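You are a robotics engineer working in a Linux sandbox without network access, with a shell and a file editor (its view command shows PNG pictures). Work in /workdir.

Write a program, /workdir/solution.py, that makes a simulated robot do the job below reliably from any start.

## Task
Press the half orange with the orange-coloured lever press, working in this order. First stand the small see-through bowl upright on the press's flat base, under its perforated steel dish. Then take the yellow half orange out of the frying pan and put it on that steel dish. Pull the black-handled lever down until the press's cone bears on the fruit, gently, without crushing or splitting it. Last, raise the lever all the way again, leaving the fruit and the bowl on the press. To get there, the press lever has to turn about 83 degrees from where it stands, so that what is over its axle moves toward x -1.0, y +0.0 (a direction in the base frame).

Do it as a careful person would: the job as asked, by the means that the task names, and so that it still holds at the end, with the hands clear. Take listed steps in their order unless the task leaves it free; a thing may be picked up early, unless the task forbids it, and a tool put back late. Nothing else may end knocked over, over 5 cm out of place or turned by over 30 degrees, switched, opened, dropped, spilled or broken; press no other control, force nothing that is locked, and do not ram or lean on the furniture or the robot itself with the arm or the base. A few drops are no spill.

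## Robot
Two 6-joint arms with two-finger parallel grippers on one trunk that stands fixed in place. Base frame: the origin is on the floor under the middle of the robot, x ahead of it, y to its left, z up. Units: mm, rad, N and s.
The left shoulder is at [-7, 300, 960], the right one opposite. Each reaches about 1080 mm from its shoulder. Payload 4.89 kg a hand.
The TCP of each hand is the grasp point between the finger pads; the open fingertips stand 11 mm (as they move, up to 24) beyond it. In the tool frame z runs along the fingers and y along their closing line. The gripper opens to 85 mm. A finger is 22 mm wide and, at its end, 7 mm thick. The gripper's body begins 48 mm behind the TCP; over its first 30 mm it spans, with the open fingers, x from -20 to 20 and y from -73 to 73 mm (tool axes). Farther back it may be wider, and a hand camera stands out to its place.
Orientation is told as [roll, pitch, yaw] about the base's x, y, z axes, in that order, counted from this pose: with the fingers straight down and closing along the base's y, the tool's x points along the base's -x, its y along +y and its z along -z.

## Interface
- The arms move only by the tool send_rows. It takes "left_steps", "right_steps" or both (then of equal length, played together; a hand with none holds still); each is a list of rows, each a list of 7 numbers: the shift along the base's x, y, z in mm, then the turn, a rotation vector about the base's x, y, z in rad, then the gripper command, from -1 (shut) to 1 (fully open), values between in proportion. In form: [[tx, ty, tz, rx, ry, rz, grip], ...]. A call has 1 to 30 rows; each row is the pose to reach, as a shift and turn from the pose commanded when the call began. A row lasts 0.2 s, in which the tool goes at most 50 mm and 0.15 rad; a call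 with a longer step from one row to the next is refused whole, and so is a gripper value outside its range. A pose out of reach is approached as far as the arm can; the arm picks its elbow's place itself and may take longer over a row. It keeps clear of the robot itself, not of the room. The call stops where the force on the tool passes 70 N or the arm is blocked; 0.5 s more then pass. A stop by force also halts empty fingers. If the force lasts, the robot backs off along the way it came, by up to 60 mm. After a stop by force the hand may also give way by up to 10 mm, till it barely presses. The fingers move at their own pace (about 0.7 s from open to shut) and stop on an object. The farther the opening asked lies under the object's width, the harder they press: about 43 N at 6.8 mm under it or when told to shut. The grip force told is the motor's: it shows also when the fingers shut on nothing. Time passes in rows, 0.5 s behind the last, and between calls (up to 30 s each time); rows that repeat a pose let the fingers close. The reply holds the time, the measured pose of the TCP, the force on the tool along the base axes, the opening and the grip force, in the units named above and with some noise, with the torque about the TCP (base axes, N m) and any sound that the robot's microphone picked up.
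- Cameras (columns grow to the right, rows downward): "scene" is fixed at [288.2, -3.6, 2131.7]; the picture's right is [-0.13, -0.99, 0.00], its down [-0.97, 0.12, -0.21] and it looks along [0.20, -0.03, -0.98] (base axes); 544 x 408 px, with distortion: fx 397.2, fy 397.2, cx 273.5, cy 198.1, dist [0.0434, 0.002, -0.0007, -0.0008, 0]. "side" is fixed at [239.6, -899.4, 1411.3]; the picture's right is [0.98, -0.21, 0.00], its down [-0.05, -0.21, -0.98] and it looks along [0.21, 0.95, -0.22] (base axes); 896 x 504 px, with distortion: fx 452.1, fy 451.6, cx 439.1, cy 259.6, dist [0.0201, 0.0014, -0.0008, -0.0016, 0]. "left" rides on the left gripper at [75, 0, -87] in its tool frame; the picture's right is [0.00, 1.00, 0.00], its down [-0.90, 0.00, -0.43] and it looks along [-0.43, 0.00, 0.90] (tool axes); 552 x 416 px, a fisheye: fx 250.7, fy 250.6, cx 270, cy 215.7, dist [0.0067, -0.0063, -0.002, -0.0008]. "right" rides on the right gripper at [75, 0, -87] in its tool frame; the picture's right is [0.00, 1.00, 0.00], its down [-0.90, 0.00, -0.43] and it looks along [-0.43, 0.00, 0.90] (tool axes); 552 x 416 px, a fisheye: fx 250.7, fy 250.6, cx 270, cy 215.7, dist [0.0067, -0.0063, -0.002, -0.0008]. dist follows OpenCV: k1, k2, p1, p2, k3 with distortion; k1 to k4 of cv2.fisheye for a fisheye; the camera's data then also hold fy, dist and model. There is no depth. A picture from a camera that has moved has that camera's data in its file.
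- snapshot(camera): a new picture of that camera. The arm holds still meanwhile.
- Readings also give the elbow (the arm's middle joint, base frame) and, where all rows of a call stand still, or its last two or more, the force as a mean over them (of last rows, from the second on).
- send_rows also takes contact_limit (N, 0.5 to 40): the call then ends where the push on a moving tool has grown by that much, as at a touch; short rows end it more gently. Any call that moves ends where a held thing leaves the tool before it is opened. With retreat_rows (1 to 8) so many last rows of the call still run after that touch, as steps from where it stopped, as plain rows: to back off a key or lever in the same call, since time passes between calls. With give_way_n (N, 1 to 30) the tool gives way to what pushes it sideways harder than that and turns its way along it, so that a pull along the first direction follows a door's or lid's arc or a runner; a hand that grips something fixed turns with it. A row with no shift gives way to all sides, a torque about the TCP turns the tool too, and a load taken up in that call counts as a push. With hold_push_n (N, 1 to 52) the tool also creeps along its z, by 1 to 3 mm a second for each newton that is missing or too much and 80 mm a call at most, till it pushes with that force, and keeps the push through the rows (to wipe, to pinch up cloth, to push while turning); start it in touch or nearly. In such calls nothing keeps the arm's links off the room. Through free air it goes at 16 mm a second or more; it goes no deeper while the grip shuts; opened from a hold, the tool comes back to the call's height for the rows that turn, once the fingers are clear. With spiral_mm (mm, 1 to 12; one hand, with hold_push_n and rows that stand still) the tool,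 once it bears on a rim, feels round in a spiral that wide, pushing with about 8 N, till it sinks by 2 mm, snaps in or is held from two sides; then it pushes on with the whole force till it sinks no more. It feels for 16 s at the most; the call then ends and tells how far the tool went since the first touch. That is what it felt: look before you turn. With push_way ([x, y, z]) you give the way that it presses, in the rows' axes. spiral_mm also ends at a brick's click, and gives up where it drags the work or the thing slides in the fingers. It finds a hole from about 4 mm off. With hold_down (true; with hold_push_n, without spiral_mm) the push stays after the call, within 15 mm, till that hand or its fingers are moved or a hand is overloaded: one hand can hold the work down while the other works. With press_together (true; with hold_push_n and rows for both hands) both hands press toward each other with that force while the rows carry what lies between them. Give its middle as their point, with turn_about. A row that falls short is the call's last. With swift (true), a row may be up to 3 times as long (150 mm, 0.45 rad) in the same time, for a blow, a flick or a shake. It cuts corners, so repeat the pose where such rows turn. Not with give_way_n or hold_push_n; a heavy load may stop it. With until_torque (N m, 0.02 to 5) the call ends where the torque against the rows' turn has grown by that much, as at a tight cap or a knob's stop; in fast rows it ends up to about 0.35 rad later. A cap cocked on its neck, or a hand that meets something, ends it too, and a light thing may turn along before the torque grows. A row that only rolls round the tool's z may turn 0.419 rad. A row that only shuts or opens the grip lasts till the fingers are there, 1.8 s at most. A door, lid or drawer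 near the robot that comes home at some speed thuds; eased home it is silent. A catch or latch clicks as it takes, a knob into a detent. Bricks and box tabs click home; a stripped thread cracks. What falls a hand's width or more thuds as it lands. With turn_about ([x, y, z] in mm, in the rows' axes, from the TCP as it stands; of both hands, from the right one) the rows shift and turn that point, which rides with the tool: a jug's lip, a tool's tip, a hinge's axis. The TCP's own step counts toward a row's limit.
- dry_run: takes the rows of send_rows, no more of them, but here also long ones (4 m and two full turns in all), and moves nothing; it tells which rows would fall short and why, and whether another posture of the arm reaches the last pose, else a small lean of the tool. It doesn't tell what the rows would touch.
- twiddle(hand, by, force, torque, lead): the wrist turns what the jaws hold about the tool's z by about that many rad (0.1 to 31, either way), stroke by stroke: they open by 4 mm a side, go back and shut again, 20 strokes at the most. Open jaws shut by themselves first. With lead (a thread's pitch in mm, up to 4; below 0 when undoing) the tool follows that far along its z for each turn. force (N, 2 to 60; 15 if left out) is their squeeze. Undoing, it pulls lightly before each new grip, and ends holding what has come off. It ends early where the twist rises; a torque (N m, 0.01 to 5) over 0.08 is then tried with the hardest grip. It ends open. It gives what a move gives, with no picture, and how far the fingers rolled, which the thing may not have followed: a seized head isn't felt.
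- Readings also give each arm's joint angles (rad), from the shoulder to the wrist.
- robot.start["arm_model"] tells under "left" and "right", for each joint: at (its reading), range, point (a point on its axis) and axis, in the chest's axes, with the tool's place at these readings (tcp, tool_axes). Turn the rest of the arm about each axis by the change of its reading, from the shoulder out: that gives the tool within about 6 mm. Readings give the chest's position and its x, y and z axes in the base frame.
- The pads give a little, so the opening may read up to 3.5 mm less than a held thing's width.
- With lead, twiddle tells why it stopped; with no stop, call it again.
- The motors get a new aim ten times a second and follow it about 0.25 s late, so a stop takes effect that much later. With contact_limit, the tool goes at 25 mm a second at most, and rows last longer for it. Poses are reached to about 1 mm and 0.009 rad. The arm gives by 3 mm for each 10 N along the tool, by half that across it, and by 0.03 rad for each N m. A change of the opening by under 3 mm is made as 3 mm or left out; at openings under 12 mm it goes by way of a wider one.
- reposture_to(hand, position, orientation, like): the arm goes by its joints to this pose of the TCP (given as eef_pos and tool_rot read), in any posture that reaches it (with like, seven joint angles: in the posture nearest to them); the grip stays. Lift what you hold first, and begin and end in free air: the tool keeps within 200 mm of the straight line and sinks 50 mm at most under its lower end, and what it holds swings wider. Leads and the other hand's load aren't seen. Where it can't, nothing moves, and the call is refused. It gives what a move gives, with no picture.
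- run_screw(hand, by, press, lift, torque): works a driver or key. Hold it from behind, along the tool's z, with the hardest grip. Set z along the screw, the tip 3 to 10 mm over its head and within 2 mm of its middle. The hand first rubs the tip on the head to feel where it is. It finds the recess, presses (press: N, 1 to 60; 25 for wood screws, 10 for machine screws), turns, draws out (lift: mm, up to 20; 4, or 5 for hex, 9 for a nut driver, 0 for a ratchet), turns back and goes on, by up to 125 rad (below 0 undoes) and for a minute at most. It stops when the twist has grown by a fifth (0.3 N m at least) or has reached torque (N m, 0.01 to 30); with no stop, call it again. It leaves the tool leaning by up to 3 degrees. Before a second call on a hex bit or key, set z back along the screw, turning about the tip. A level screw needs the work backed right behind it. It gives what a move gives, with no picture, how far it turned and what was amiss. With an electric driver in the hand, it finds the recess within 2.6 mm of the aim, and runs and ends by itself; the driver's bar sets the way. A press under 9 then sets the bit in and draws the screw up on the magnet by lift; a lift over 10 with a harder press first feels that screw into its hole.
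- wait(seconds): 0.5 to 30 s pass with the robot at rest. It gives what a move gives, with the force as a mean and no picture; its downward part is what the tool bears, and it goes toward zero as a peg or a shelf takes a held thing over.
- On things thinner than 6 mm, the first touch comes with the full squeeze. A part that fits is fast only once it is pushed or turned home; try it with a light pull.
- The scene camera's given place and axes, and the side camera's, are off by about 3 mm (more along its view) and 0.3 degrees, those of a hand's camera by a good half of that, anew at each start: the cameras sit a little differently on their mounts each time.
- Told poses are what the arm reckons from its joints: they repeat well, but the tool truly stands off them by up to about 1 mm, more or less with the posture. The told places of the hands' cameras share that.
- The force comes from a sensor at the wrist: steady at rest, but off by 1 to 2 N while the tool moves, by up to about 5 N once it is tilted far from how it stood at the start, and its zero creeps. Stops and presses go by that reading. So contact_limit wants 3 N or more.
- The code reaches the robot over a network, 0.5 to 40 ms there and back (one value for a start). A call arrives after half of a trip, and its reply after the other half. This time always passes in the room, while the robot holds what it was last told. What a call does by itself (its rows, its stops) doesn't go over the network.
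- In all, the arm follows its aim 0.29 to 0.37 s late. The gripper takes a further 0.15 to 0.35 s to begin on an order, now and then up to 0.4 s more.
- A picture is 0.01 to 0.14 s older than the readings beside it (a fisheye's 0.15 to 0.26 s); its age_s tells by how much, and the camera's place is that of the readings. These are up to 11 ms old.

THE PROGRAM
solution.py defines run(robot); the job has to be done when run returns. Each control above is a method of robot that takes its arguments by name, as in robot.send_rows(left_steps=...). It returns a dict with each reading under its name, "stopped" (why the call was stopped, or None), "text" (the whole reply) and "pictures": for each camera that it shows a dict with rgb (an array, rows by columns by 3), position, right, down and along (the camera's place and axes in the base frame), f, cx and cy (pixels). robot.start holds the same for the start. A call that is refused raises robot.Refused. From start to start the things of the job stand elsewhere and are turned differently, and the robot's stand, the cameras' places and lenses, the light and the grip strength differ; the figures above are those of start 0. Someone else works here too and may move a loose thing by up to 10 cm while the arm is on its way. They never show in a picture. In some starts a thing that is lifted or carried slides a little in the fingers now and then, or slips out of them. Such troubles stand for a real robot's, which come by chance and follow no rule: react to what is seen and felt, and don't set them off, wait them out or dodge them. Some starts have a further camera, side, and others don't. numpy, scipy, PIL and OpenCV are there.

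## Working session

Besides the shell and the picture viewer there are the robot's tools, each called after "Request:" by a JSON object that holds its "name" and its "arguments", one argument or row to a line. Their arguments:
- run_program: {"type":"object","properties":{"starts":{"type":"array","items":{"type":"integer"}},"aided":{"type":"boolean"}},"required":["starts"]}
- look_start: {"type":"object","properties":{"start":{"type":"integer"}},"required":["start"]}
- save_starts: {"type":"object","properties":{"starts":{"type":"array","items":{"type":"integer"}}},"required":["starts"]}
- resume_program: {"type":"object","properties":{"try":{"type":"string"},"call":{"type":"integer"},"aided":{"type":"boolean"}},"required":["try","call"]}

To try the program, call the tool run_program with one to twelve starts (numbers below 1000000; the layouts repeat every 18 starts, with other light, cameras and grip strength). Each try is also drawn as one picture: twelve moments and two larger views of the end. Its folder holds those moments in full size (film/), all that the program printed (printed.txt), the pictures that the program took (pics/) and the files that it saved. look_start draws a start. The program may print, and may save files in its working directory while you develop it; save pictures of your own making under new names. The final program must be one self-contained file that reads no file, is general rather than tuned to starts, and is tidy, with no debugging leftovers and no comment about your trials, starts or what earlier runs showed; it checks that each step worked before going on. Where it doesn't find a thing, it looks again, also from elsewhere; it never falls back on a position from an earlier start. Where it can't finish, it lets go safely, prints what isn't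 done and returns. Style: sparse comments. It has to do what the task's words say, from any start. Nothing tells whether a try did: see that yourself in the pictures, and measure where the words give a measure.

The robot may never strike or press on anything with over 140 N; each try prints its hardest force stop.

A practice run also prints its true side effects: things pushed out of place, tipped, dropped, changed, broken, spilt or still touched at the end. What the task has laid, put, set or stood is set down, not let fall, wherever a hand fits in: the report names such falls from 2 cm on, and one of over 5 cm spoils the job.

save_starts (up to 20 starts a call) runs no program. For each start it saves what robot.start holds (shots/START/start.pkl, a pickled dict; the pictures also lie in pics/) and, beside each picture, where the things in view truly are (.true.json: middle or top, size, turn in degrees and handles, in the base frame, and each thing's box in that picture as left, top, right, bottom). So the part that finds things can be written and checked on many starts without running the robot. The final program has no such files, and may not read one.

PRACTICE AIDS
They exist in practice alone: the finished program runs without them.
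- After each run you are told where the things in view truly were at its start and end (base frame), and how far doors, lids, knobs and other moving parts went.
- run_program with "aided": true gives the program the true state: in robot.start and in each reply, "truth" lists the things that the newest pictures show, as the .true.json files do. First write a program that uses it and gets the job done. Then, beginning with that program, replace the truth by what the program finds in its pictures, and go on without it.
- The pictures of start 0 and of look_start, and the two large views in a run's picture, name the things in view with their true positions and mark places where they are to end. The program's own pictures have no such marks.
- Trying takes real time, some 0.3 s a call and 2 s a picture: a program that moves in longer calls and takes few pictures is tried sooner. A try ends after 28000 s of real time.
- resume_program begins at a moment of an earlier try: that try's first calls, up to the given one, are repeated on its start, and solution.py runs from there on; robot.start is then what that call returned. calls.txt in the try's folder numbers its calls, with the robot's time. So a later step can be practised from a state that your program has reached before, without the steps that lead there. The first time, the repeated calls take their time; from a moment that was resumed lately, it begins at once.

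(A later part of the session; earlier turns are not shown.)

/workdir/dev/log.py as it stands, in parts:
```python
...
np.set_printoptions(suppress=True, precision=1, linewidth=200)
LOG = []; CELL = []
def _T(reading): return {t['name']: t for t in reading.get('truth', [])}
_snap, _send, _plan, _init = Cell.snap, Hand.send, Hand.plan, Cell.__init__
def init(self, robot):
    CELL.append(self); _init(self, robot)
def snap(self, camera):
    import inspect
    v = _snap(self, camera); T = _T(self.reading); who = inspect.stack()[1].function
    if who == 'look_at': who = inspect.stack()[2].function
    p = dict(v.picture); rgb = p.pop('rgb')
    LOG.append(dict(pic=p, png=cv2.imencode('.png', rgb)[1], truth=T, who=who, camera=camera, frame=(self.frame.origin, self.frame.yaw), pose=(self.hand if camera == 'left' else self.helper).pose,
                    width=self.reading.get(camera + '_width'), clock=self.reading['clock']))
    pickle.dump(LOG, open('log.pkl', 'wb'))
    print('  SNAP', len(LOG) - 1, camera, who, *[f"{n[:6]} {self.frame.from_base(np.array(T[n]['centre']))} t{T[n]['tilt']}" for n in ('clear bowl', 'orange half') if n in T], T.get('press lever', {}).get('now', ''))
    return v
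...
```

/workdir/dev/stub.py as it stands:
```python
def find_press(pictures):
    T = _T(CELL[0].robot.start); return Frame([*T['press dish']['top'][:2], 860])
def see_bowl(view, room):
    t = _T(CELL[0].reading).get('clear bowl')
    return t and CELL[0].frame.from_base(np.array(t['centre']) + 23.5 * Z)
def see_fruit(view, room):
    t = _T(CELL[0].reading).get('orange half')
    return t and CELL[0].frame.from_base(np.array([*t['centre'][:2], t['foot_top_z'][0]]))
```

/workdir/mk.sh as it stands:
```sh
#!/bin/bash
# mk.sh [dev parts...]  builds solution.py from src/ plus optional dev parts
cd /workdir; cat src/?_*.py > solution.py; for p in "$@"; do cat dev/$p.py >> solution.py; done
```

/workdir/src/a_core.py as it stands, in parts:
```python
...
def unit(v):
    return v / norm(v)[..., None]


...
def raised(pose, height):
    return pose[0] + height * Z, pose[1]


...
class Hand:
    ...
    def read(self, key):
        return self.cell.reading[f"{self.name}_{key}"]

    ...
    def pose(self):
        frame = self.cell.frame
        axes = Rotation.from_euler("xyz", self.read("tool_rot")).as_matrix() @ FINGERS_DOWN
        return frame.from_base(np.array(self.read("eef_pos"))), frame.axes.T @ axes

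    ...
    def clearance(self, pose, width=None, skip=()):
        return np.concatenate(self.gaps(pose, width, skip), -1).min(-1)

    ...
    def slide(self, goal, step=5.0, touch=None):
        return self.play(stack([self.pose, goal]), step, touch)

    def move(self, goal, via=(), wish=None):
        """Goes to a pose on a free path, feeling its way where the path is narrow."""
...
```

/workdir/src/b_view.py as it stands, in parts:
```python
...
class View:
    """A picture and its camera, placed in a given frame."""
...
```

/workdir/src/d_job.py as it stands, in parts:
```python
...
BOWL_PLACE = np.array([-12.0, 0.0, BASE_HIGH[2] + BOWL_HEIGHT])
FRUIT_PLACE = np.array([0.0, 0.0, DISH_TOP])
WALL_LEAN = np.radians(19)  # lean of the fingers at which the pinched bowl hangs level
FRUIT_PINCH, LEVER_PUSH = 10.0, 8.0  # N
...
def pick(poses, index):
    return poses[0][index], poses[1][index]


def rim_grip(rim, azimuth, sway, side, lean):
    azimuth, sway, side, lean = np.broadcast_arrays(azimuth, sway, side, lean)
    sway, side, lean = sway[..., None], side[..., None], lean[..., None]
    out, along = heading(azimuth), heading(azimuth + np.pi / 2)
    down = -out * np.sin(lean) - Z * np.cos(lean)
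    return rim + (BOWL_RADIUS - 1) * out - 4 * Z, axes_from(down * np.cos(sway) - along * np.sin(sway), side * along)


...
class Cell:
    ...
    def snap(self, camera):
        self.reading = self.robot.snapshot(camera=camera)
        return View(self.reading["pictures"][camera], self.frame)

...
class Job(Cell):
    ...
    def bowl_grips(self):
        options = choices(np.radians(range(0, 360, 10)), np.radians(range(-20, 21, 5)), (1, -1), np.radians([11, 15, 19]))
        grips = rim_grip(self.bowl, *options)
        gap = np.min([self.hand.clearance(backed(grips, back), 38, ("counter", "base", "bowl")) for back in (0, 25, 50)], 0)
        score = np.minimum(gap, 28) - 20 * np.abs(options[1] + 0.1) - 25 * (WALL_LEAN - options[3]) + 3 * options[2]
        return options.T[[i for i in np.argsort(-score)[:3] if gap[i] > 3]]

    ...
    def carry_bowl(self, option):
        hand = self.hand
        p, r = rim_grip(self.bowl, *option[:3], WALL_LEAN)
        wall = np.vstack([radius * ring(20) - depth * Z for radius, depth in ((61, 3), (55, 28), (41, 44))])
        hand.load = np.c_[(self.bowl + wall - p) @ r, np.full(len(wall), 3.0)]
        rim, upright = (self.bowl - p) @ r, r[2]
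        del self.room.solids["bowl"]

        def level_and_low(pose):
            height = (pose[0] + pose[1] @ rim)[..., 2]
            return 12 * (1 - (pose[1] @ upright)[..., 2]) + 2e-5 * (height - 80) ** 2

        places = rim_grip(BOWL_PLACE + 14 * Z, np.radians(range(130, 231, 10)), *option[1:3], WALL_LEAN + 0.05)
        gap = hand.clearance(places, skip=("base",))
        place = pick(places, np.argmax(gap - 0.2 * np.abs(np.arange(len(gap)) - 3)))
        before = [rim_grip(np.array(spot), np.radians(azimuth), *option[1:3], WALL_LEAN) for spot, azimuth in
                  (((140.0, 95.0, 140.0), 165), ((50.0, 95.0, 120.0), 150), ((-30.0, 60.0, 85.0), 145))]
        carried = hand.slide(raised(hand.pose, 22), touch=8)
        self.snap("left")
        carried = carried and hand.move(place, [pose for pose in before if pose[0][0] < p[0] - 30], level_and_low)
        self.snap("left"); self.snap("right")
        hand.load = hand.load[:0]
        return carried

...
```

Request:
{"name": "run_program", "arguments": {
  "starts": [0],
  "aided": true
}}

```text
start 0: the program crashed; ended at 6 s after 2 calls; force stops 0; side effects: none; picture: runs/009_start0/film.png
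truly, at the start (base frame, mm): clear bowl middle [787.0, -49.0, 883.0], turned 98.0 degrees; press foot top [535.0, -160.0, 874.0], turned -90.0 degrees; orange half middle [650.0, 115.0, 1005.0], turned 0.0 degrees; press dish top [540.0, -160.0, 1032.0], turned -90.0 degrees; press lever middle [627.0, -160.0, 1221.0], turned to 95.0 degrees (shut 0.0, open 95.0); ginger root middle [663.0, -289.0, 1574.0], turned 60.0 degrees; steel plate middle [700.0, -300.0, 1570.0], turned 0.0 degrees; yellow-rimmed sieve middle [700.0, -334.0, 1610.0], turned -90.0 degrees
truly, at the end (base frame, mm): clear bowl middle [787.0, -49.0, 883.0], turned 98.0 degrees; press foot top [535.0, -160.0, 874.0], turned -90.0 degrees; orange half middle [650.0, 115.0, 1005.0], turned 0.0 degrees; press dish top [540.0, -160.0, 1032.0], turned -90.0 degrees; press lever middle [627.0, -160.0, 1221.0], turned to 95.0 degrees (shut 0.0, open 95.0); citrus press middle [555.0, -160.0, 976.0], turned -90.0 degrees; salt bowl lid middle [822.0, -195.0, 939.0], turned 0.0 degrees; salt bowl middle [822.0, -195.0, 891.0], turned 0.0 degrees
truly, parts that move: press lever turns from 0 (shut) to 95 (open) degrees: 95 at the start, 95 to 95 on the way, 95 at the end
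  PLAN [ -40. -215.  215.] 49.8 len 735 top 587 0.0s
 6 r move<survey 27 [ -39.6 -215.2  214.8] w 85.1 0.0 F [3.9 0.8 2.8] 
Traceback (most recent call last):
  File "solution.py", line 720, in run
    job.survey()
    ~~~~~~~~~~^^
  File "solution.py", line 486, in survey
    self.snap("right")
    ~~~~~~~~~^^^^^^^^^
  File "solution.py", line 741, in snap
    LOG.append(dict(pic=p, png=cv2.imencode('.png', rgb)[1], truth=T, who=who, camera=camera, frame=(self.frame.origin, self.frame.yaw), pose=(self.hand if camera == 'left' else self.helper).pose,
                                                                                                                                              ^^^^^^^^^^^^^^^^^^^^^^^^^^^^^^^^^^^^^^^^^^^^^^^^^^^^^
  File "solution.py", line 275, in pose
    axes = Rotation.from_euler("xyz", self.read("tool_rot")).as_matrix() @ FINGERS_DOWN
                                      ~~~~~~~~~^^^^^^^^^^^^
  File "solution.py", line 270, in read
    return self.cell.reading[f"{self.name}_{key}"]
           ~~~~~~~~~~~~~~~~~^^^^^^^^^^^^^^^^^^^^^^
KeyError: 'right_tool_rot'
```

```bash
cd /workdir; python3 - <<'EOF'
s=open('src/d_job.py').read()
s=s.replace("""        self.reading = self.robot.snapshot(camera=camera)
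        return View(self.reading["pictures"][camera], self.frame)""","""        return View(self.robot.snapshot(camera=camera)["pictures"][camera], self.frame)""")
open('src/d_job.py','w').write(s)
s=open('dev/log.py').read()
s=s.replace("    CELL.append(self); _init(self, robot)","""    CELL.append(self); _init(self, Spy(robot))""").replace("T = _T(self.reading); who","T = _T(self.robot.shot); who")
s=s.replace("def init(self","""class Spy:
    def __init__(s, robot): s.r = robot
    def __getattr__(s, k): return getattr(s.r, k)
    def snapshot(s, **k):
        s.shot = s.r.snapshot(**k); return s.shot
def init(self""")
open('dev/log.py','w').write(s)
s=open('dev/stub.py').read().replace("CELL[0].reading","CELL[0].robot.shot"); open('dev/stub.py','w').write(s)
EOF
./mk.sh log stub; wc -l src/*
```

```text
  372 src/a_core.py
   33 src/b_view.py
  319 src/d_job.py
  724 total
```

Request:
{"name": "run_program", "arguments": {
  "starts": [0],
  "aided": true
}}

```text
start 0: the program ran to its end; ended at 176 s after 77 calls; force stops 0; side effects: none; picture: runs/010_start0/film.png
truly, at the start (base frame, mm): clear bowl middle [787.0, -49.0, 883.0], turned 98.0 degrees; press foot top [535.0, -160.0, 874.0], turned -90.0 degrees; orange half middle [650.0, 115.0, 1005.0], turned 0.0 degrees; press dish top [540.0, -160.0, 1032.0], turned -90.0 degrees; press lever middle [627.0, -160.0, 1221.0], turned to 95.0 degrees (shut 0.0, open 95.0); ginger root middle [663.0, -289.0, 1574.0], turned 60.0 degrees; steel plate middle [700.0, -300.0, 1570.0], turned 0.0 degrees; yellow-rimmed sieve middle [700.0, -334.0, 1610.0], turned -90.0 degrees
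truly, at the end (base frame, mm): clear bowl middle [527.0, -164.0, 897.0], turned 43.0 degrees; press foot top [535.0, -160.0, 874.0], turned -90.0 degrees; orange half middle [538.0, -160.0, 1048.0], turned -40.0 degrees; press dish top [540.0, -160.0, 1032.0], turned -90.0 degrees; press lever middle [627.0, -160.0, 1221.0], turned to 95.0 degrees (shut 0.0, open 95.0); citrus press middle [555.0, -160.0, 976.0], turned -90.0 degrees; frying pan middle [592.0, 162.0, 1016.0], turned 141.0 degrees; right stove knob middle [475.0, 155.0, 911.0], turned to 0.0 degrees (shut 0.0, open 160.0); salt bowl lid middle [822.0, -195.0, 939.0], turned 0.0 degrees; salt bowl middle [822.0, -195.0, 891.0], turned 0.0 degrees
truly, parts that move: press lever turns from 0 (shut) to 95 (open) degrees: 95 at the start, 9.2 to 95 on the way, 95 at the end; right stove knob turns from 0 (shut) to 160 (open) degrees: 0 at the start, 0 to 0 on the way, 0 at the end
 37.] t0 orange [  0.   0. 188.] t0 95.0
 101 l grip<press 3 [-38.2 -40.9 323. ] w 69.7 0.2 F [0.5 0.8 0.6] 
  PLAN [100.8  50.9 470.8] 27.8 len 340 top 471 0.0s
 104 l move<press 13 [100.5  51.3 471.1] w 69.7 0.0 F [-1.7  2.  -0.3] 
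  SNAP 15 left press clear  [-13.  -4.  37.] t0 orange [  0.   0. 188.] t0 95.0
 108 l slide<press 14 [107.6  -3.2 444.4] w 69.7 0.1 F [-1.5  2.1  0.3] 
 110 l grip<press 3 [107.6  -3.1 444.3] w 33.7 0.0 F [-1.5  2.2  0.2] 
 119 l swing<press 29 [-88.7  -3.3 377.1] w 34.0 0.3 F [-2.1  3.3  0.8] 
 123 l swing<press 13 [-136.6   -2.7  304. ] w 34.0 0.3 F [-1.7  2.9  0.5] 
 125 l grip<press 3 [-136.6   -2.8  303.7] w 34.0 1.4 F [-1.5  2.9  0.3] 
  SNAP 16 right press clear  [-13.  -4.  37.] t0 orange [  0.   0. 188.] t0 18.5
 132 l swing<press 29 [-148.3   -3.   264.3] w 34.0 1.4 F [-0.5  3.5  3.5] ): the force on the tool changed by as muc
 133 l grip<press 3 [-148.3   -3.   264.3] w 34.0 1.3 F [-0.4  3.5  3.8] 
lever 11.6 3.5
 134 l press<_run_code 1 [-148.4   -3.   263.1] w 34.4 2.3 F [-1.1  3.5  5.5] 
 135 l grip<press 3 [-148.4   -3.   263. ] w 34.4 1.2 F [-0.7  3.6  5.2] 
lever 11.3 4.9
 136 l press<_run_code 1 [-148.6   -3.2  262.4] w 34.4 2.5 F [-0.6  3.2  6.3] 
 137 l grip<press 3 [-148.6   -3.2  262.3] w 34.4 2.5 F [-0.8  3.3  6.3] 
lever 11.1 6.0
 138 l press<_run_code 1 [-148.8   -3.2  261.9] w 34.4 2.8 F [-0.6  3.3  7.2] 
 140 l grip<press 3 [-148.9   -3.1  261.8] w 34.4 2.9 F [-0.6  3.3  7. ] 
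lever 11.0 6.7
 141 l press<_run_code 1 [-149.    -3.2  261.5] w 34.4 3.0 F [-0.3  3.4  7.5] 
 142 l grip<press 3 [-149.    -3.1  261.4] w 34.4 2.9 F [-0.5  3.3  7.5] 
lever 10.8 7.2
  SNAP 17 right press clear  [-13.  -4.  37.] t0 orange [ -2.   0. 188.] t0 9.2
 150 l swing<press 27 [-131.4   -3.4  312.8] w 34.0 1.7 F [-2.5  3.3 -2.1] 
 160 l swing<press 29 [ 28.8  -3.5 441.9] w 34.0 0.9 F [-3.5  0.8  0.3] 
 163 l swing<press 10 [ 94.6  -3.6 445.7] w 34.0 0.8 F [-3.1  1.5  0.8] 
 166 l swing<press 19 [109.3  -3.4 444.6] w 34.0 0.7 F [-3.5  1.8 -0.4] ): the force on the tool changed by as muc
top 98.5
 168 l grip<press 3 [109.6  -3.3 444.4] w 70.0 0.1 F [-2.1  2.  -0.4] 
 172 l slide<press 16 [104.7  59.7 474.5] w 70.0 0.0 F [-1.5  1.6 -0.7] 
  PLAN [-120.  120.  330.] 35.8 len 435 top 474 0.0s
 176 l move<press 17 [-120.2  120.2  330.8] w 70.0 0.1 F [ 0.3 -0.2 -0.1] 
  SNAP 18 left press clear  [-13.  -4.  37.] t0 orange [ -2.   0. 188.] t0 95.0
  SNAP 19 right press clear  [-13.  -4.  37.] t0 orange [ -2.   0. 188.] t0 95.0
```

```bash
cd /workdir; head -75 runs/010_start0/printed.txt | cut -c1-170
```

```text
  PLAN [ -40. -215.  215.] 49.8 len 735 top 587 0.0s
 6 r move<survey 27 [ -40.2 -215.4  215. ] w 85.1 0.0 F [3.9 0.3 2.8] 
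  SNAP 0 right survey clear  [247. 111.  23.] t0 orange [110. 275. 145.] t0 95.0
  PLAN [-50. 110. 300.] 7.2 len 345 top 588 0.0s
 10 l move<survey 14 [-49.8 110.6 300.1] w 85.1 0.1 F [-0.4  0.1 -0.1] 
  SNAP 1 left survey clear  [247. 111.  23.] t0 orange [110. 275. 145.] t0 95.0
  PLAN [218.1 112.5 247.3] 34.8 len 285 top 300 0.0s
 13 l move<look_at<find_bowl 11 [217.8 112.  247.5] w 85.1 0.1 F [-0.1  0.3  0.1] 
  SNAP 2 left find_bowl clear  [247. 111.  23.] t0 orange [110. 275. 145.] t0 95.0
 15 l grip<take_bowl<place_bowl 3 [217.6 111.9 247.2] w 38.3 0.1 F [0.1 0.2 0.3] 
  PLAN [182.6  83.8  90.8] 26.8 len 450 top 247 0.0s
 19 l move<take_bowl<place_bowl 17 [182.6  84.   91. ] w 38.3 0.1 F [0.9 0.4 0.7] 
  SNAP 3 left take_bowl clear  [247. 111.  23.] t0 orange [110. 275. 145.] t0 95.0
 22 l take_bowl<place_bowl 12 [195.   80.7  42.5] w 38.3 0.0 F [0.4 0.3 1.2] 
 24 l grip<take_bowl<place_bowl 3 [195.1  80.8  43. ] w 5.9 40.9 F [0.6 0.5 1.6] 
 26 l slide<carry_bowl<place_bowl 6 [195.1  80.8  63.8] w 5.9 41.2 F [0.4 0.3 0. ] 
  SNAP 4 left carry_bowl clear  [246. 107.  41.] t4 orange [110. 275. 145.] t0 95.0
  PLAN [-68.4  20.5  71. ] -3.3 len 470 top 147 0.1s
 36 l move<carry_bowl<place_bowl 29 [ 12.5 105.3 129. ] w 5.6 40.9 F [0.7 1.  0.3] 
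 44 l move<carry_bowl<place_bowl 19 [-68.5  20.3  71.4] w 5.6 40.4 F [0.2 0.8 0.1] 
  SNAP 5 left carry_bowl clear  [-12.  -3.  57.] t7 orange [110. 275. 145.] t0 95.0
  SNAP 6 right carry_bowl clear  [-12.  -3.  57.] t7 orange [110. 275. 145.] t0 95.0
 47 l slide<release_bowl<place_bowl 20 [-68.5  20.4  55.7] w 5.6 39.9 F [0.1 1.  1. ] ): the force on the tool changed by as muc
  SNAP 7 right release_bowl clear  [-12.  -3.  42.] t7 orange [110. 275. 145.] t0 95.0
 49 l grip<release_bowl<place_bowl 3 [-68.5  20.4  55.8] w 23.9 0.0 F [0.2 1.  0.5] 
  PLAN [-95.2  38.5 109.2] 3.9 len 120 top 109 0.0s
 52 l move<release_bowl<place_bowl 9 [-100.7   38.   103. ] w 23.9 0.0 F [0.7 0.7 0.8] 
 53 l move<release_bowl<place_bowl 3 [-95.8  38.5 109.1] w 23.9 0.1 F [0.3 1.5 1.1] 
  PLAN [-116.   126.5  181.1] 30.2 len 135 top 181 0.0s
 55 l move<look_at<find_bowl 6 [-115.3  126.2  181.2] w 23.9 0.1 F [0.  1.7 1.2] 
  SNAP 8 left find_bowl clear  [-13.  -4.  37.] t0 orange [110. 275. 145.] t0 95.0
  PLAN [ 96.1 339.1 276.7] 40.5 len 355 top 277 0.0s
 59 l move<look_at<find_fruit 14 [ 95.3 339.7 276.5] w 23.9 0.1 F [ 0.4 -0.1  0. ] 
  SNAP 9 left find_fruit clear  [-13.  -4.  37.] t0 orange [110. 275. 145.] t0 95.0
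 61 l grip<take_fruit<place_fruit 3 [ 95.3 339.7 276.6] w 85.1 0.0 F [0.3 0.  0.1] 
  PLAN [110.  275.  188.2] 32.3 len 340 top 277 0.0s
 64 l move<take_fruit<place_fruit 13 [110.1 274.5 187.8] w 85.1 0.1 F [ 0.2 -0.1  0.3] 
  SNAP 10 left take_fruit clear  [-13.  -4.  37.] t0 orange [110. 275. 145.] t0 95.0
 66 l take_fruit<place_fruit 8 [110.4 275.1 153.4] w 85.1 0.1 F [0.1 0.1 0.3] 
 68 l grip<take_fruit<place_fruit 3 [110.3 275.1 153.4] w 76.3 0.0 F [ 0.1 -0.   0.1] 
 72 l slide<take_fruit<place_fruit 22 [110.9 275.2 143. ] w 76.3 0.3 F [0.2 0.  0.9] ): the force on the tool changed by as muc
 73 l slide<take_fruit<place_fruit 2 [110.7 275.2 145. ] w 76.3 0.0 F [0.5 0.  0.3] 
 75 l grip<pinch<take_fruit<place_fruit 3 [110.6 275.  146.9] w 64.8 10.9 F [0.1 0.1 2.3] 
 77 l slide<carry_fruit<place_fruit 7 [110.7 274.9 170.6] w 64.4 9.4 F [ 0.2  0.3 -1.4] 
  SNAP 11 left carry_fruit clear  [-13.  -4.  37.] t0 orange [110. 275. 169.] t0 95.0
  PLAN [  0.    0.  203.9] 8.1 len 370 top 239 0.1s
 78 l move<carry_fruit<place_fruit 3 [105.8 267.6 181.3] w 64.4 9.7 F [ 0.3  0.6 -0.9] 
 83 l move<carry_fruit<place_fruit 20 [  2.7  71.3 238.1] w 64.4 9.6 F [ 0.4  0.5 -0.8] 
 87 l move<carry_fruit<place_fruit 10 [  0.3   0.1 203.7] w 64.4 10.3 F [ 0.4  0.4 -0.3] 
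  SNAP 12 left carry_fruit clear  [-13.  -4.  37.] t0 orange [  0.   1. 202.] t0 95.0
  SNAP 13 right carry_fruit clear  [-13.  -4.  37.] t0 orange [  0.   1. 202.] t0 95.0
 90 l slide<release_fruit<place_fruit 28 [  0.2  -0.5 190.1] w 64.4 9.5 F [-0.2 -0.5  0.6] ): the force on the tool changed by as muc
 92 l grip<release_fruit<place_fruit 3 [  0.1  -0.3 190.4] w 76.0 0.0 F [-0.3  0.5  0.1] 
 94 l slide<release_fruit<place_fruit 9 [ -0.2   0.1 227.8] w 75.6 0.1 F [ 0.1  0.4 -0.3] 
  PLAN [-38.3 -40.8 323.1] 11.6 len 225 top 323 0.0s
 97 l move<look_at<find_fruit 6 [-23.5  -4.8 247.2] w 75.6 0.0 F [ 0.2  0.5 -0.1] 
 99 l move<look_at<find_fruit 8 [-38.2 -40.8 323. ] w 75.6 0.1 F [0.4 0.8 0.7] 
  SNAP 14 left find_fruit clear  [-13.  -4.  37.] t0 orange [  0.   0. 188.] t0 95.0
 101 l grip<press 3 [-38.2 -40.9 323. ] w 69.7 0.2 F [0.5 0.8 0.6] 
  PLAN [100.8  50.9 470.8] 27.8 len 340 top 471 0.0s
 104 l move<press 13 [100.5  51.3 471.1] w 69.7 0.0 F [-1.7  2.  -0.3] 
  SNAP 15 left press clear  [-13.  -4.  37.] t0 orange [  0.   0. 188.] t0 95.0
 108 l slide<press 14 [107.6  -3.2 444.4] w 69.7 0.1 F [-1.5  2.1  0.3] 
 110 l grip<press 3 [107.6  -3.1 444.3] w 33.7 0.0 F [-1.5  2.2  0.2] 
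 119 l swing<press 29 [-88.7  -3.3 377.1] w 34.0 0.3 F [-2.1  3.3  0.8] 
 123 l swing<press 13 [-136.6   -2.7  304. ] w 34.0 0.3 F [-1.7  2.9  0.5] 
 125 l grip<press 3 [-136.6   -2.8  303.7] w 34.0 1.4 F [-1.5  2.9  0.3] 
  SNAP 16 right press clear  [-13.  -4.  37.] t0 orange [  0.   0. 188.] t0 18.5
 132 l swing<press 29 [-148.3   -3.   264.3] w 34.0 1.4 F [-0.5  3.5  3.5] ): the force on the tool changed by as muc
 133 l grip<press 3 [-148.3   -3.   264.3] w 34.0 1.3 F [-0.4  3.5  3.8] 
lever 11.6 3.5
 134 l press<_run_code 1 [-148.4   -3.   263.1] w 34.4 2.3 F [-1.1  3.5  5.5] 
 135 l grip<press 3 [-148.4   -3.   263. ] w 34.4 1.2 F [-0.7  3.6  5.2] 
lever 11.3 4.9
 136 l press<_run_code 1 [-148.6   -3.2  262.4] w 34.4 2.5 F [-0.6  3.2  6.3] 
```

View /workdir/runs/010_start0/film.png

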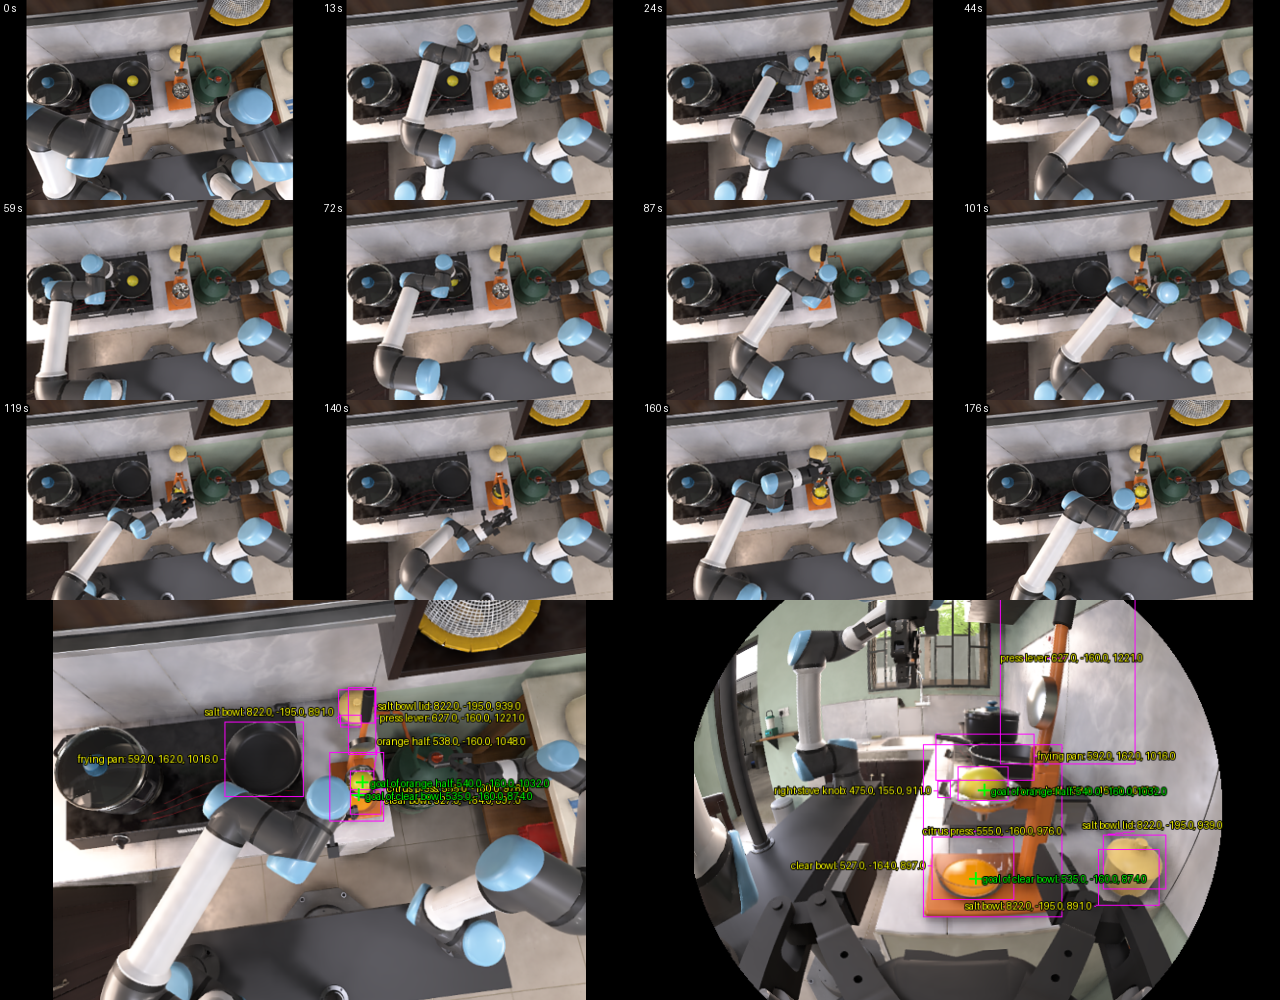

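```bash
cd /workdir; ls runs/010_start0; python3 - <<'EOF'
s=open('src/d_job.py').read()
s=s.replace("WALL_LEAN = np.radians(19)","WALL_LEAN = np.radians(15)").replace("np.radians([11, 15, 19])","np.radians([11, 15])")
s=s.replace("""        places = rim_grip(BOWL_PLACE + 14 * Z, np.radians(range(130, 231, 10)), *option[1:3], WALL_LEAN + 0.05)
        gap = hand.clearance(places, skip=("base",))
        place = pick(places, np.argmax(gap - 0.2 * np.abs(np.arange(len(gap)) - 3)))
""","""        places = rim_grip(BOWL_PLACE, np.radians(range(130, 231, 10)), *option[1:3], WALL_LEAN + 0.09)
        gap = hand.clearance(places, skip=("base",))
        place = pick(places, np.argmax(gap - 0.2 * np.abs(np.arange(len(gap)) - 3)))
        outside = place[0] + 28 * unit(place[0] * (1, 1, 0)) + 16 * Z, place[1]
""").replace("""hand.move(place, [pose for pose in before if pose[0][0] < p[0] - 30], level_and_low)
        self.snap("left"); self.snap("right")
""","""hand.move(outside, [pose for pose in before if pose[0][0] < p[0] - 30], level_and_low)
        self.snap("left"); self.snap("right")
        carried = carried and hand.slide(raised(place, 3), step=3, touch=5)
""")
open('src/d_job.py','w').write(s)
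s=open('dev/log.py').read()
s=s.replace("LOG = []; CELL = []","""LOG = []; CELL = []
import builtins
_f = open('log.txt', 'w')
def print(*a):
    builtins.print(*a, file=_f, flush=True)
    if str(a[0]).startswith(('Not', 'Done')): builtins.print(*a)""")
open('dev/log.py','w').write(s)
EOF
./mk.sh log stub
```

```text
calls.txt
film
film.png
log.pkl
pics
printed.txt
solution.py
```

Request:
{"name": "run_program", "arguments": {
  "starts": [1,2,3,4,5,6],
  "aided": true
}}

```text
start 1: the program ran to its end; ended at 179 s after 80 calls; force stops 0; side effects: none; picture: runs/011_start1/film.png
truly, at the start (base frame, mm): clear bowl middle [823.0, -5.0, 883.0], turned -175.0 degrees; press foot top [585.0, -110.0, 874.0], turned -90.0 degrees; orange half middle [700.0, 165.0, 1005.0], turned 0.0 degrees; press dish top [590.0, -110.0, 1032.0], turned -90.0 degrees; press lever middle [677.0, -110.0, 1221.0], turned to 95.0 degrees (shut 0.0, open 95.0); steel plate middle [750.0, -250.0, 1570.0], turned 0.0 degrees; yellow-rimmed sieve middle [750.0, -284.0, 1610.0], turned -90.0 degrees
truly, at the end (base frame, mm): clear bowl middle [578.0, -108.0, 897.0], turned 156.0 degrees; press foot top [585.0, -110.0, 874.0], turned -90.0 degrees; orange half middle [589.0, -110.0, 1048.0], turned -40.0 degrees; press dish top [590.0, -110.0, 1032.0], turned -90.0 degrees; press lever middle [677.0, -110.0, 1221.0], turned to 95.0 degrees (shut 0.0, open 95.0); citrus press middle [605.0, -110.0, 976.0], turned -90.0 degrees; frying pan middle [642.0, 213.0, 1016.0], turned 141.0 degrees; right stove knob middle [525.0, 205.0, 911.0], turned to 0.0 degrees (shut 0.0, open 160.0); salt bowl lid middle [872.0, -145.0, 939.0], turned 0.0 degrees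; salt bowl middle [872.0, -145.0, 891.0], turned 0.0 degrees
truly, parts that move: press lever turns from 0 (shut) to 95 (open) degrees: 95 at the start, 9.4 to 95 on the way, 95 at the end; right stove knob turns from 0 (shut) to 160 (open) degrees: 0 at the start, 0 to 0 on the way, 0 at the end

start 2: the program ran to its end; ended at 178 s after 80 calls; force stops 0; side effects: none; picture: runs/011_start2/film.png
truly, at the start (base frame, mm): clear bowl middle [827.0, -51.0, 884.0], turned 12.0 degrees; press foot top [585.0, -160.0, 874.0], turned -90.0 degrees; orange half middle [700.0, 115.0, 1005.0], turned 0.0 degrees; press dish top [590.0, -160.0, 1032.0], turned -90.0 degrees; press lever middle [677.0, -160.0, 1221.0], turned to 95.0 degrees (shut 0.0, open 95.0)
truly, at the end (base frame, mm): clear bowl middle [577.0, -160.0, 897.0], turned -16.0 degrees; press foot top [585.0, -160.0, 874.0], turned -90.0 degrees; orange half middle [588.0, -160.0, 1048.0], turned -40.0 degrees; press dish top [590.0, -160.0, 1032.0], turned -90.0 degrees; press lever middle [677.0, -160.0, 1221.0], turned to 95.0 degrees (shut 0.0, open 95.0); citrus press middle [605.0, -160.0, 976.0], turned -90.0 degrees; frying pan middle [642.0, 162.0, 1016.0], turned 141.0 degrees; right stove knob middle [525.0, 155.0, 911.0], turned to 0.0 degrees (shut 0.0, open 160.0); salt bowl lid middle [872.0, -195.0, 939.0], turned 0.0 degrees; salt bowl middle [872.0, -195.0, 891.0], turned 0.0 degrees
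truly, parts that move: press lever turns from 0 (shut) to 95 (open) degrees: 95 at the start, 9.4 to 95 on the way, 95 at the end; right stove knob turns from 0 (shut) to 160 (open) degrees: 0 at the start, 0 to 0 on the way, 0 at the end

start 3: the program ran to its end; ended at 175 s after 79 calls; force stops 0; side effects: none; picture: runs/011_start3/film.png
truly, at the start (base frame, mm): clear bowl middle [763.0, -4.0, 883.0], turned 2.0 degrees; press foot top [535.0, -110.0, 874.0], turned -90.0 degrees; orange half middle [650.0, 165.0, 1005.0], turned 0.0 degrees; press dish top [540.0, -110.0, 1032.0], turned -90.0 degrees; press lever middle [627.0, -110.0, 1221.0], turned to 95.0 degrees (shut 0.0, open 95.0); ginger root middle [663.0, -239.0, 1574.0], turned 60.0 degrees; steel plate middle [700.0, -250.0, 1570.0], turned 0.0 degrees; yellow-rimmed sieve middle [700.0, -284.0, 1610.0], turned -90.0 degrees
truly, at the end (base frame, mm): clear bowl middle [528.0, -109.0, 897.0], turned -27.0 degrees; press foot top [535.0, -110.0, 874.0], turned -90.0 degrees; orange half middle [538.0, -110.0, 1048.0], turned -40.0 degrees; press dish top [540.0, -110.0, 1032.0], turned -90.0 degrees; press lever middle [627.0, -110.0, 1221.0], turned to 95.0 degrees (shut 0.0, open 95.0); citrus press middle [555.0, -110.0, 976.0], turned -90.0 degrees; frying pan middle [592.0, 210.0, 1016.0], turned 141.0 degrees; right stove knob middle [475.0, 205.0, 911.0], turned to 0.0 degrees (shut 0.0, open 160.0); salt bowl lid middle [822.0, -145.0, 939.0], turned 0.0 degrees; salt bowl middle [822.0, -145.0, 891.0], turned 0.0 degrees
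truly, parts that move: press lever turns from 0 (shut) to 95 (open) degrees: 95 at the start, 9.4 to 95 on the way, 95 at the end; right stove knob turns from 0 (shut) to 160 (open) degrees: 0 at the start, 0 to 0 on the way, 0 at the end

start 4: the program ran to its end; ended at 181 s after 80 calls; force stops 0; side effects: none; picture: runs/011_start4/film.png
truly, at the start (base frame, mm): clear bowl middle [775.0, -1.0, 883.0], turned 1.0 degrees; press foot top [485.0, -110.0, 874.0], turned -90.0 degrees; orange half middle [600.0, 165.0, 1005.0], turned 0.0 degrees; press dish top [490.0, -110.0, 1032.0], turned -90.0 degrees; press lever middle [577.0, -110.0, 1221.0], turned to 95.0 degrees (shut 0.0, open 95.0); ginger root middle [613.0, -239.0, 1574.0], turned 60.0 degrees; steel plate middle [650.0, -250.0, 1570.0], turned 0.0 degrees; yellow-rimmed sieve middle [650.0, -284.0, 1610.0], turned -90.0 degrees
truly, at the end (base frame, mm): clear bowl middle [478.0, -109.0, 897.0], turned -27.0 degrees; press foot top [485.0, -110.0, 874.0], turned -90.0 degrees; orange half middle [489.0, -110.0, 1048.0], turned -40.0 degrees; press dish top [490.0, -110.0, 1032.0], turned -90.0 degrees; press lever middle [577.0, -110.0, 1221.0], turned to 95.0 degrees (shut 0.0, open 95.0); citrus press middle [505.0, -110.0, 976.0], turned -90.0 degrees; frying pan middle [542.0, 211.0, 1016.0], turned 141.0 degrees; right stove knob middle [425.0, 205.0, 911.0], turned to 0.0 degrees (shut 0.0, open 160.0); salt bowl lid middle [772.0, -145.0, 939.0], turned 0.0 degrees; salt bowl middle [772.0, -145.0, 891.0], turned 0.0 degrees
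truly, parts that move: press lever turns from 0 (shut) to 95 (open) degrees: 95 at the start, 9.3 to 95 on the way, 95 at the end; right stove knob turns from 0 (shut) to 160 (open) degrees: 0 at the start, 0 to 0 on the way, 0 at the end

start 5: the program ran to its end; ended at 176 s after 78 calls; force stops 0; side effects: none; picture: runs/011_start5/film.png
truly, at the start (base frame, mm): clear bowl middle [774.0, 1.0, 883.0], turned 102.0 degrees; press foot top [485.0, -110.0, 874.0], turned -90.0 degrees; orange half middle [600.0, 165.0, 1005.0], turned 0.0 degrees; press dish top [490.0, -110.0, 1032.0], turned -90.0 degrees; press lever middle [577.0, -110.0, 1221.0], turned to 95.0 degrees (shut 0.0, open 95.0); ginger root middle [613.0, -239.0, 1574.0], turned 60.0 degrees; steel plate middle [650.0, -250.0, 1570.0], turned 0.0 degrees; yellow-rimmed sieve middle [650.0, -284.0, 1610.0], turned -90.0 degrees
truly, at the end (base frame, mm): clear bowl middle [478.0, -110.0, 897.0], turned 74.0 degrees; press foot top [485.0, -110.0, 874.0], turned -90.0 degrees; orange half middle [489.0, -110.0, 1048.0], turned -40.0 degrees; press dish top [490.0, -110.0, 1032.0], turned -90.0 degrees; press lever middle [577.0, -110.0, 1221.0], turned to 95.0 degrees (shut 0.0, open 95.0); citrus press middle [505.0, -110.0, 976.0], turned -90.0 degrees; frying pan middle [542.0, 212.0, 1016.0], turned 141.0 degrees; right stove knob middle [425.0, 205.0, 911.0], turned to 0.0 degrees (shut 0.0, open 160.0); salt bowl lid middle [772.0, -145.0, 939.0], turned 0.0 degrees; salt bowl middle [772.0, -145.0, 891.0], turned 0.0 degrees
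truly, parts that move: press lever turns from 0 (shut) to 95 (open) degrees: 95 at the start, 9.4 to 95 on the way, 95 at the end; right stove knob turns from 0 (shut) to 160 (open) degrees: 0 at the start, 0 to 0 on the way, 0 at the end

start 6: the program ran to its end; ended at 245 s after 125 calls; force stops 0; side effects: none; picture: runs/011_start6/film.png
truly, at the start (base frame, mm): clear bowl middle [782.0, -1.0, 883.0], turned -175.0 degrees; press foot top [535.0, -110.0, 874.0], turned -90.0 degrees; orange half middle [650.0, 165.0, 1005.0], turned 0.0 degrees; press dish top [540.0, -110.0, 1032.0], turned -90.0 degrees; press lever middle [627.0, -110.0, 1221.0], turned to 95.0 degrees (shut 0.0, open 95.0); ginger root middle [663.0, -239.0, 1574.0], turned 60.0 degrees; steel plate middle [700.0, -250.0, 1570.0], turned 0.0 degrees; yellow-rimmed sieve middle [700.0, -284.0, 1610.0], turned -90.0 degrees
truly, at the end (base frame, mm): clear bowl middle [527.0, -111.0, 897.0], turned -168.0 degrees; press foot top [535.0, -110.0, 874.0], turned -90.0 degrees; orange half middle [540.0, -110.0, 1048.0], turned -41.0 degrees; press dish top [540.0, -110.0, 1032.0], turned -90.0 degrees; press lever middle [627.0, -110.0, 1221.0], turned to 95.0 degrees (shut 0.0, open 95.0); citrus press middle [555.0, -110.0, 976.0], turned -90.0 degrees; frying pan middle [592.0, 211.0, 1016.0], turned 141.0 degrees; right stove knob middle [475.0, 205.0, 911.0], turned to 0.0 degrees (shut 0.0, open 160.0); salt bowl lid middle [822.0, -145.0, 939.0], turned 0.0 degrees; salt bowl middle [822.0, -145.0, 891.0], turned 0.0 degrees
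truly, parts that move: press lever turns from 0 (shut) to 95 (open) degrees: 95 at the start, 9.6 to 95 on the way, 95 at the end; right stove knob turns from 0 (shut) to 160 (open) degrees: 0 at the start, 0 to 0 on the way, 0 at the end
```

```bash
cd /workdir; sed -n 5,75p runs/011_start6/log.txt | cut -c1-160; for s in 1 2 3 4 5; do grep -E "SNAP.*(carry_bowl|release)|PLAN.*\[ *-9" runs/011_start$s/log.txt | cut -c1-70; done
```

```text
 9 l move<survey 13 [-50.2 109.7 299.8] w 85.1 0.1 F [-0.1  0.   0.5] 
  SNAP 1 left survey clear  [242. 109.  23.] t0 orange [110. 275. 145.] t0 95.0
  PLAN [218.1 112.5 247.3] 34.9 len 285 top 300 0.0s
 12 l move<look_at<find_bowl 11 [218.4 112.9 247.2] w 85.1 0.0 F [-0.3  0.3 -0.2] 
  SNAP 2 left find_bowl clear  [242. 109.  23.] t0 orange [110. 275. 145.] t0 95.0
 14 l grip<take_bowl<place_bowl 3 [218.4 112.9 247.2] w 38.1 0.1 F [-0.5  0.5 -0. ] 
  PLAN [177.6  81.8  90.8] 27.5 len 455 top 247 0.0s
 18 l move<take_bowl<place_bowl 17 [177.4  81.5  91.2] w 38.1 0.0 F [0.3 0.7 0.2] 
  SNAP 3 left take_bowl clear  [242. 109.  23.] t0 orange [110. 275. 145.] t0 95.0
 21 l take_bowl<place_bowl 12 [190.3  79.1  42.3] w 38.1 0.0 F [0.1 0.3 0.6] 
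 23 l grip<take_bowl<place_bowl 3 [190.4  79.2  43.1] w 8.5 33.2 F [0.6 0.1 1.6] 
 25 l slide<carry_bowl<place_bowl 6 [190.1  79.3  64.7] w 8.1 32.6 F [-0.3  0.3 -1.1] 
  SNAP 4 left carry_bowl clear  [240. 108.  42.] t4 orange [110. 275. 145.] t0 95.0
  PLAN [-100.    0.   73.] -2.4 len 475 top 144 0.1s
 36 l move<carry_bowl<place_bowl 29 [ -4.7  97.7 126. ] w 8.1 33.1 F [ 0.2  0.3 -0.3] 
 42 l move<carry_bowl<place_bowl 19 [-106.8   26.1   88.8] w 0.0 25.8 F [ 0.8 -0.2 -0.4] ): the held thing left the tool; the comma
  SNAP 5 left carry_bowl clear  [-43.  31.  37.] t0 orange [110. 275. 145.] t0 95.0
  SNAP 6 right carry_bowl clear  [-43.  31.  37.] t0 orange [110. 275. 145.] t0 95.0
  SNAP 7 right release_bowl clear  [-43.  31.  37.] t0 orange [110. 275. 145.] t0 95.0
 44 l grip<release_bowl<place_bowl 3 [-106.8   25.8   88.9] w 24.1 0.0 F [ 0.3  0.1 -0.4] 
  PLAN [-136.5   33.4  143.9] 7.5 len 120 top 144 0.0s
 48 l move<release_bowl<place_bowl 9 [-133.2   30.2  139.5] w 24.1 0.0 F [ 0.9  0.5 -0.9] 
 49 l move<release_bowl<place_bowl 3 [-136.3   33.6  144. ] w 24.1 0.0 F [ 0.5  0.1 -0.9] 
  PLAN [-116.6   88.2  230.9] 30.6 len 140 top 231 0.0s
 51 l move<look_at<find_bowl 6 [-116.8   88.1  230.7] w 24.1 0.1 F [ 0.3  0.  -0.3] 
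  SNAP 8 left find_bowl clear  [-43.  31.  37.] t0 orange [110. 275. 145.] t0 95.0
 53 l grip<take_bowl<place_bowl 3 [-116.8   88.1  230.7] w 38.1 0.1 F [ 0.1  0.1 -0.1] 
  PLAN [-112.2   56.3  103.2] 27.1 len 150 top 231 0.0s
 55 l move<take_bowl<place_bowl 7 [-112.3   57.1  102.9] w 38.1 0.0 F [-0.1  0.5  0.4] 
  SNAP 9 left take_bowl clear  [-43.  31.  37.] t0 orange [110. 275. 145.] t0 95.0
 58 l take_bowl<place_bowl 12 [-102.5   41.3   57.1] w 38.1 0.0 F [0.  0.2 0.1] 
 60 l grip<take_bowl<place_bowl 3 [-102.3   41.3   57.4] w 8.1 32.9 F [-0.1  0.3  1.4] 
 62 l slide<carry_bowl<place_bowl 6 [-102.1   40.5   78.6] w 8.1 32.6 F [-0.2  0.1 -0.6] 
  SNAP 10 left carry_bowl clear  [-44.  30.  57.] t1 orange [110. 275. 145.] t0 95.0
  PLAN [-98.8 -14.5  73. ] 17.9 len 110 top 90 0.0s
 66 l move<carry_bowl<place_bowl 12 [-98.9 -13.8  72.6] w 8.1 32.8 F [-0.3  0.  -0.7] 
  SNAP 11 left carry_bowl clear  [-39.  -3.  57.] t4 orange [110. 275. 145.] t0 95.0
  SNAP 12 right carry_bowl clear  [-39.  -3.  57.] t4 orange [110. 275. 145.] t0 95.0
 69 l slide<carry_bowl<place_bowl 12 [-71.3 -10.9  60.5] w 8.1 32.8 F [ 0.4 -0.1 -0.6] 
 71 l slide<release_bowl<place_bowl 14 [-71.2 -11.1  55.6] w 8.1 32.5 F [ 1.  -0.1  1. ] : the force on the tool changed by as much
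  SNAP 13 right release_bowl clear  [-12.  -1.  40.] t4 orange [110. 275. 145.] t0 95.0
 72 l grip<release_bowl<place_bowl 3 [-71.2 -11.1  55.7] w 23.7 0.0 F [ 0.7 -0.1  0.1] 
  PLAN [-102.5   -4.8  109.4] 3.9 len 120 top 109 0.0s
 76 l move<release_bowl<place_bowl 9 [-107.1   -7.8  103.8] w 23.7 0.0 F [ 1.4 -0.1 -0.5] 
 77 l move<release_bowl<place_bowl 3 [-102.8   -4.7  108.7] w 23.7 0.0 F [ 1.2 -0.7 -0.3] 
  PLAN [-148.7   62.1  197.7] 29.2 len 130 top 198 0.0s
 79 l move<look_at<find_bowl 6 [-148.3   61.9  197.2] w 23.7 0.0 F [ 1.2  0.  -0.8] 
  SNAP 14 left find_bowl clear  [-13.  -1.  37.] t0 orange [110. 275. 145.] t0 95.0
  PLAN [ 97.6 332.1 279.9] 48.9 len 410 top 280 0.0s
 83 l move<look_at<find_fruit 16 [ 97.2 332.1 280.5] w 23.7 0.0 F [-0.1  0.2 -0.1] 
  SNAP 15 left find_fruit clear  [-13.  -1.  37.] t0 orange [110. 275. 145.] t0 95.0
 85 l grip<take_fruit<place_fruit 3 [ 97.3 332.1 280.5] w 85.1 0.0 F [ 0.1 -0.  -0.1] 
  PLAN [110.  275.  188.2] 32.3 len 340 top 280 0.0s
 88 l move<take_fruit<place_fruit 13 [109.9 274.4 188.2] w 85.1 0.1 F [0.2 0.3 0.7] 
  SNAP 16 left take_fruit clear  [-13.  -1.  37.] t0 orange [110. 275. 145.] t0 95.0
 91 l take_fruit<place_fruit 9 [110.1 275.5 153.4] w 85.1 0.1 F [0.1 0.3 1. ] 
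 93 l grip<take_fruit<place_fruit 3 [110.1 275.5 153.4] w 76.2 0.0 F [0.4 0.1 0.9] 
 96 l slide<take_fruit<place_fruit 22 [110.5 275.2 143.3] w 76.2 0.2 F [ 0.1 -0.3  1.1] ): the force on the tool changed by as muc
 97 l slide<take_fruit<place_fruit 2 [110.3 275.4 145.4] w 76.2 0.1 F [0.3 0.1 0.9] 
 99 l grip<pinch<take_fruit<place_fruit 3 [110.2 275.  147.1] w 64.8 10.3 F [-0.3  0.4  2.5] 
 101 l slide<carry_fruit<place_fruit 7 [110.  275.  170.7] w 62.5 0.1 F [0.1 0.1 0.1] : the held thing left the tool; the comman
  SNAP 17 left carry_fruit clear  [-13.  -1.  37.] t0 orange [110. 275. 145.] t0 95.0
  SNAP 18 left carry_fruit clear  [-13.  -1.  37.] t0 orange [110. 275. 145.] t0 95.0
  SNAP 19 right carry_fruit clear  [-13.  -1.  37.] t0 orange [110. 275. 145.] t0 95.0
 103 l grip<release_fruit<place_fruit 3 [109.9 275.  170.6] w 76.2 0.1 F [0.1 0.1 0.1] 
 105 l slide<release_fruit<place_fruit 9 [110.  274.9 208.6] w 76.2 0.0 F [ 0.2 -0.2  0.3] 
  PLAN [157.8 275.  283.1] 65.4 len 95 top 283 0.0s
 107 l move<look_at<find_fruit 5 [157.8 274.9 282.9] w 76.2 0.1 F [-0.2 -0.1  0.1] 
  SNAP 20 left find_fruit clear  [-13.  -1.  37.] t0 orange [110. 275. 145.] t0 95.0
 109 l grip<take_fruit<place_fruit 3 [157.8 275.  282.9] w 85.1 0.0 F [ 0.2 -0.2  0. ] 
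  PLAN [110.  275.  188.2] 32.3 len 115 top 283 0.0s
  SNAP 4 left carry_bowl clear  [230. 105.  41.] t4 orange [110. 275. 
  PLAN [-98.8  14.5  73. ] 2.5 len 450 top 145 0.1s
  SNAP 5 left carry_bowl clear  [-40.   5.  58.] t5 orange [110. 275. 
  SNAP 6 right carry_bowl clear  [-40.   5.  58.] t5 orange [110. 275.
  SNAP 7 right release_bowl clear  [-12.   2.  40.] t5 orange [110. 27
  SNAP 4 left carry_bowl clear  [233. 109.  40.] t6 orange [110. 275. 
  SNAP 5 left carry_bowl clear  [-40.   2.  57.] t4 orange [110. 275. 
  SNAP 6 right carry_bowl clear  [-40.   2.  57.] t4 orange [110. 275.
  SNAP 7 right release_bowl clear  [-13.   1.  40.] t4 orange [110. 27
  SNAP 4 left carry_bowl clear  [219. 107.  41.] t5 orange [110. 275. 
  PLAN [-98.8  14.5  73. ] 0.6 len 440 top 143 0.1s
  SNAP 5 left carry_bowl clear  [-40.   5.  58.] t5 orange [110. 275. 
  SNAP 6 right carry_bowl clear  [-40.   5.  58.] t5 orange [110. 275.
  SNAP 7 right release_bowl clear  [-12.   1.  40.] t4 orange [110. 27
  SNAP 4 left carry_bowl clear  [283. 110.  45.] t0 orange [110. 275. 
  PLAN [-98.8  14.5  73. ] -8.9 len 480 top 147 0.1s
  SNAP 5 left carry_bowl clear  [-40.   5.  59.] t4 orange [110. 275. 
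  SNAP 6 right carry_bowl clear  [-40.   5.  59.] t4 orange [110. 275.
  SNAP 7 right release_bowl clear  [-11.   1.  40.] t5 orange [110. 27
  SNAP 4 left carry_bowl clear  [282. 111.  45.] t1 orange [110. 275. 
  PLAN [-98.8  14.5  73. ] -7.8 len 480 top 148 0.1s
  SNAP 5 left carry_bowl clear  [-39.   5.  58.] t4 orange [110. 275. 
  SNAP 6 right carry_bowl clear  [-39.   5.  58.] t4 orange [110. 275.
  SNAP 7 right release_bowl clear  [-12.   0.  40.] t4 orange [110. 27
```

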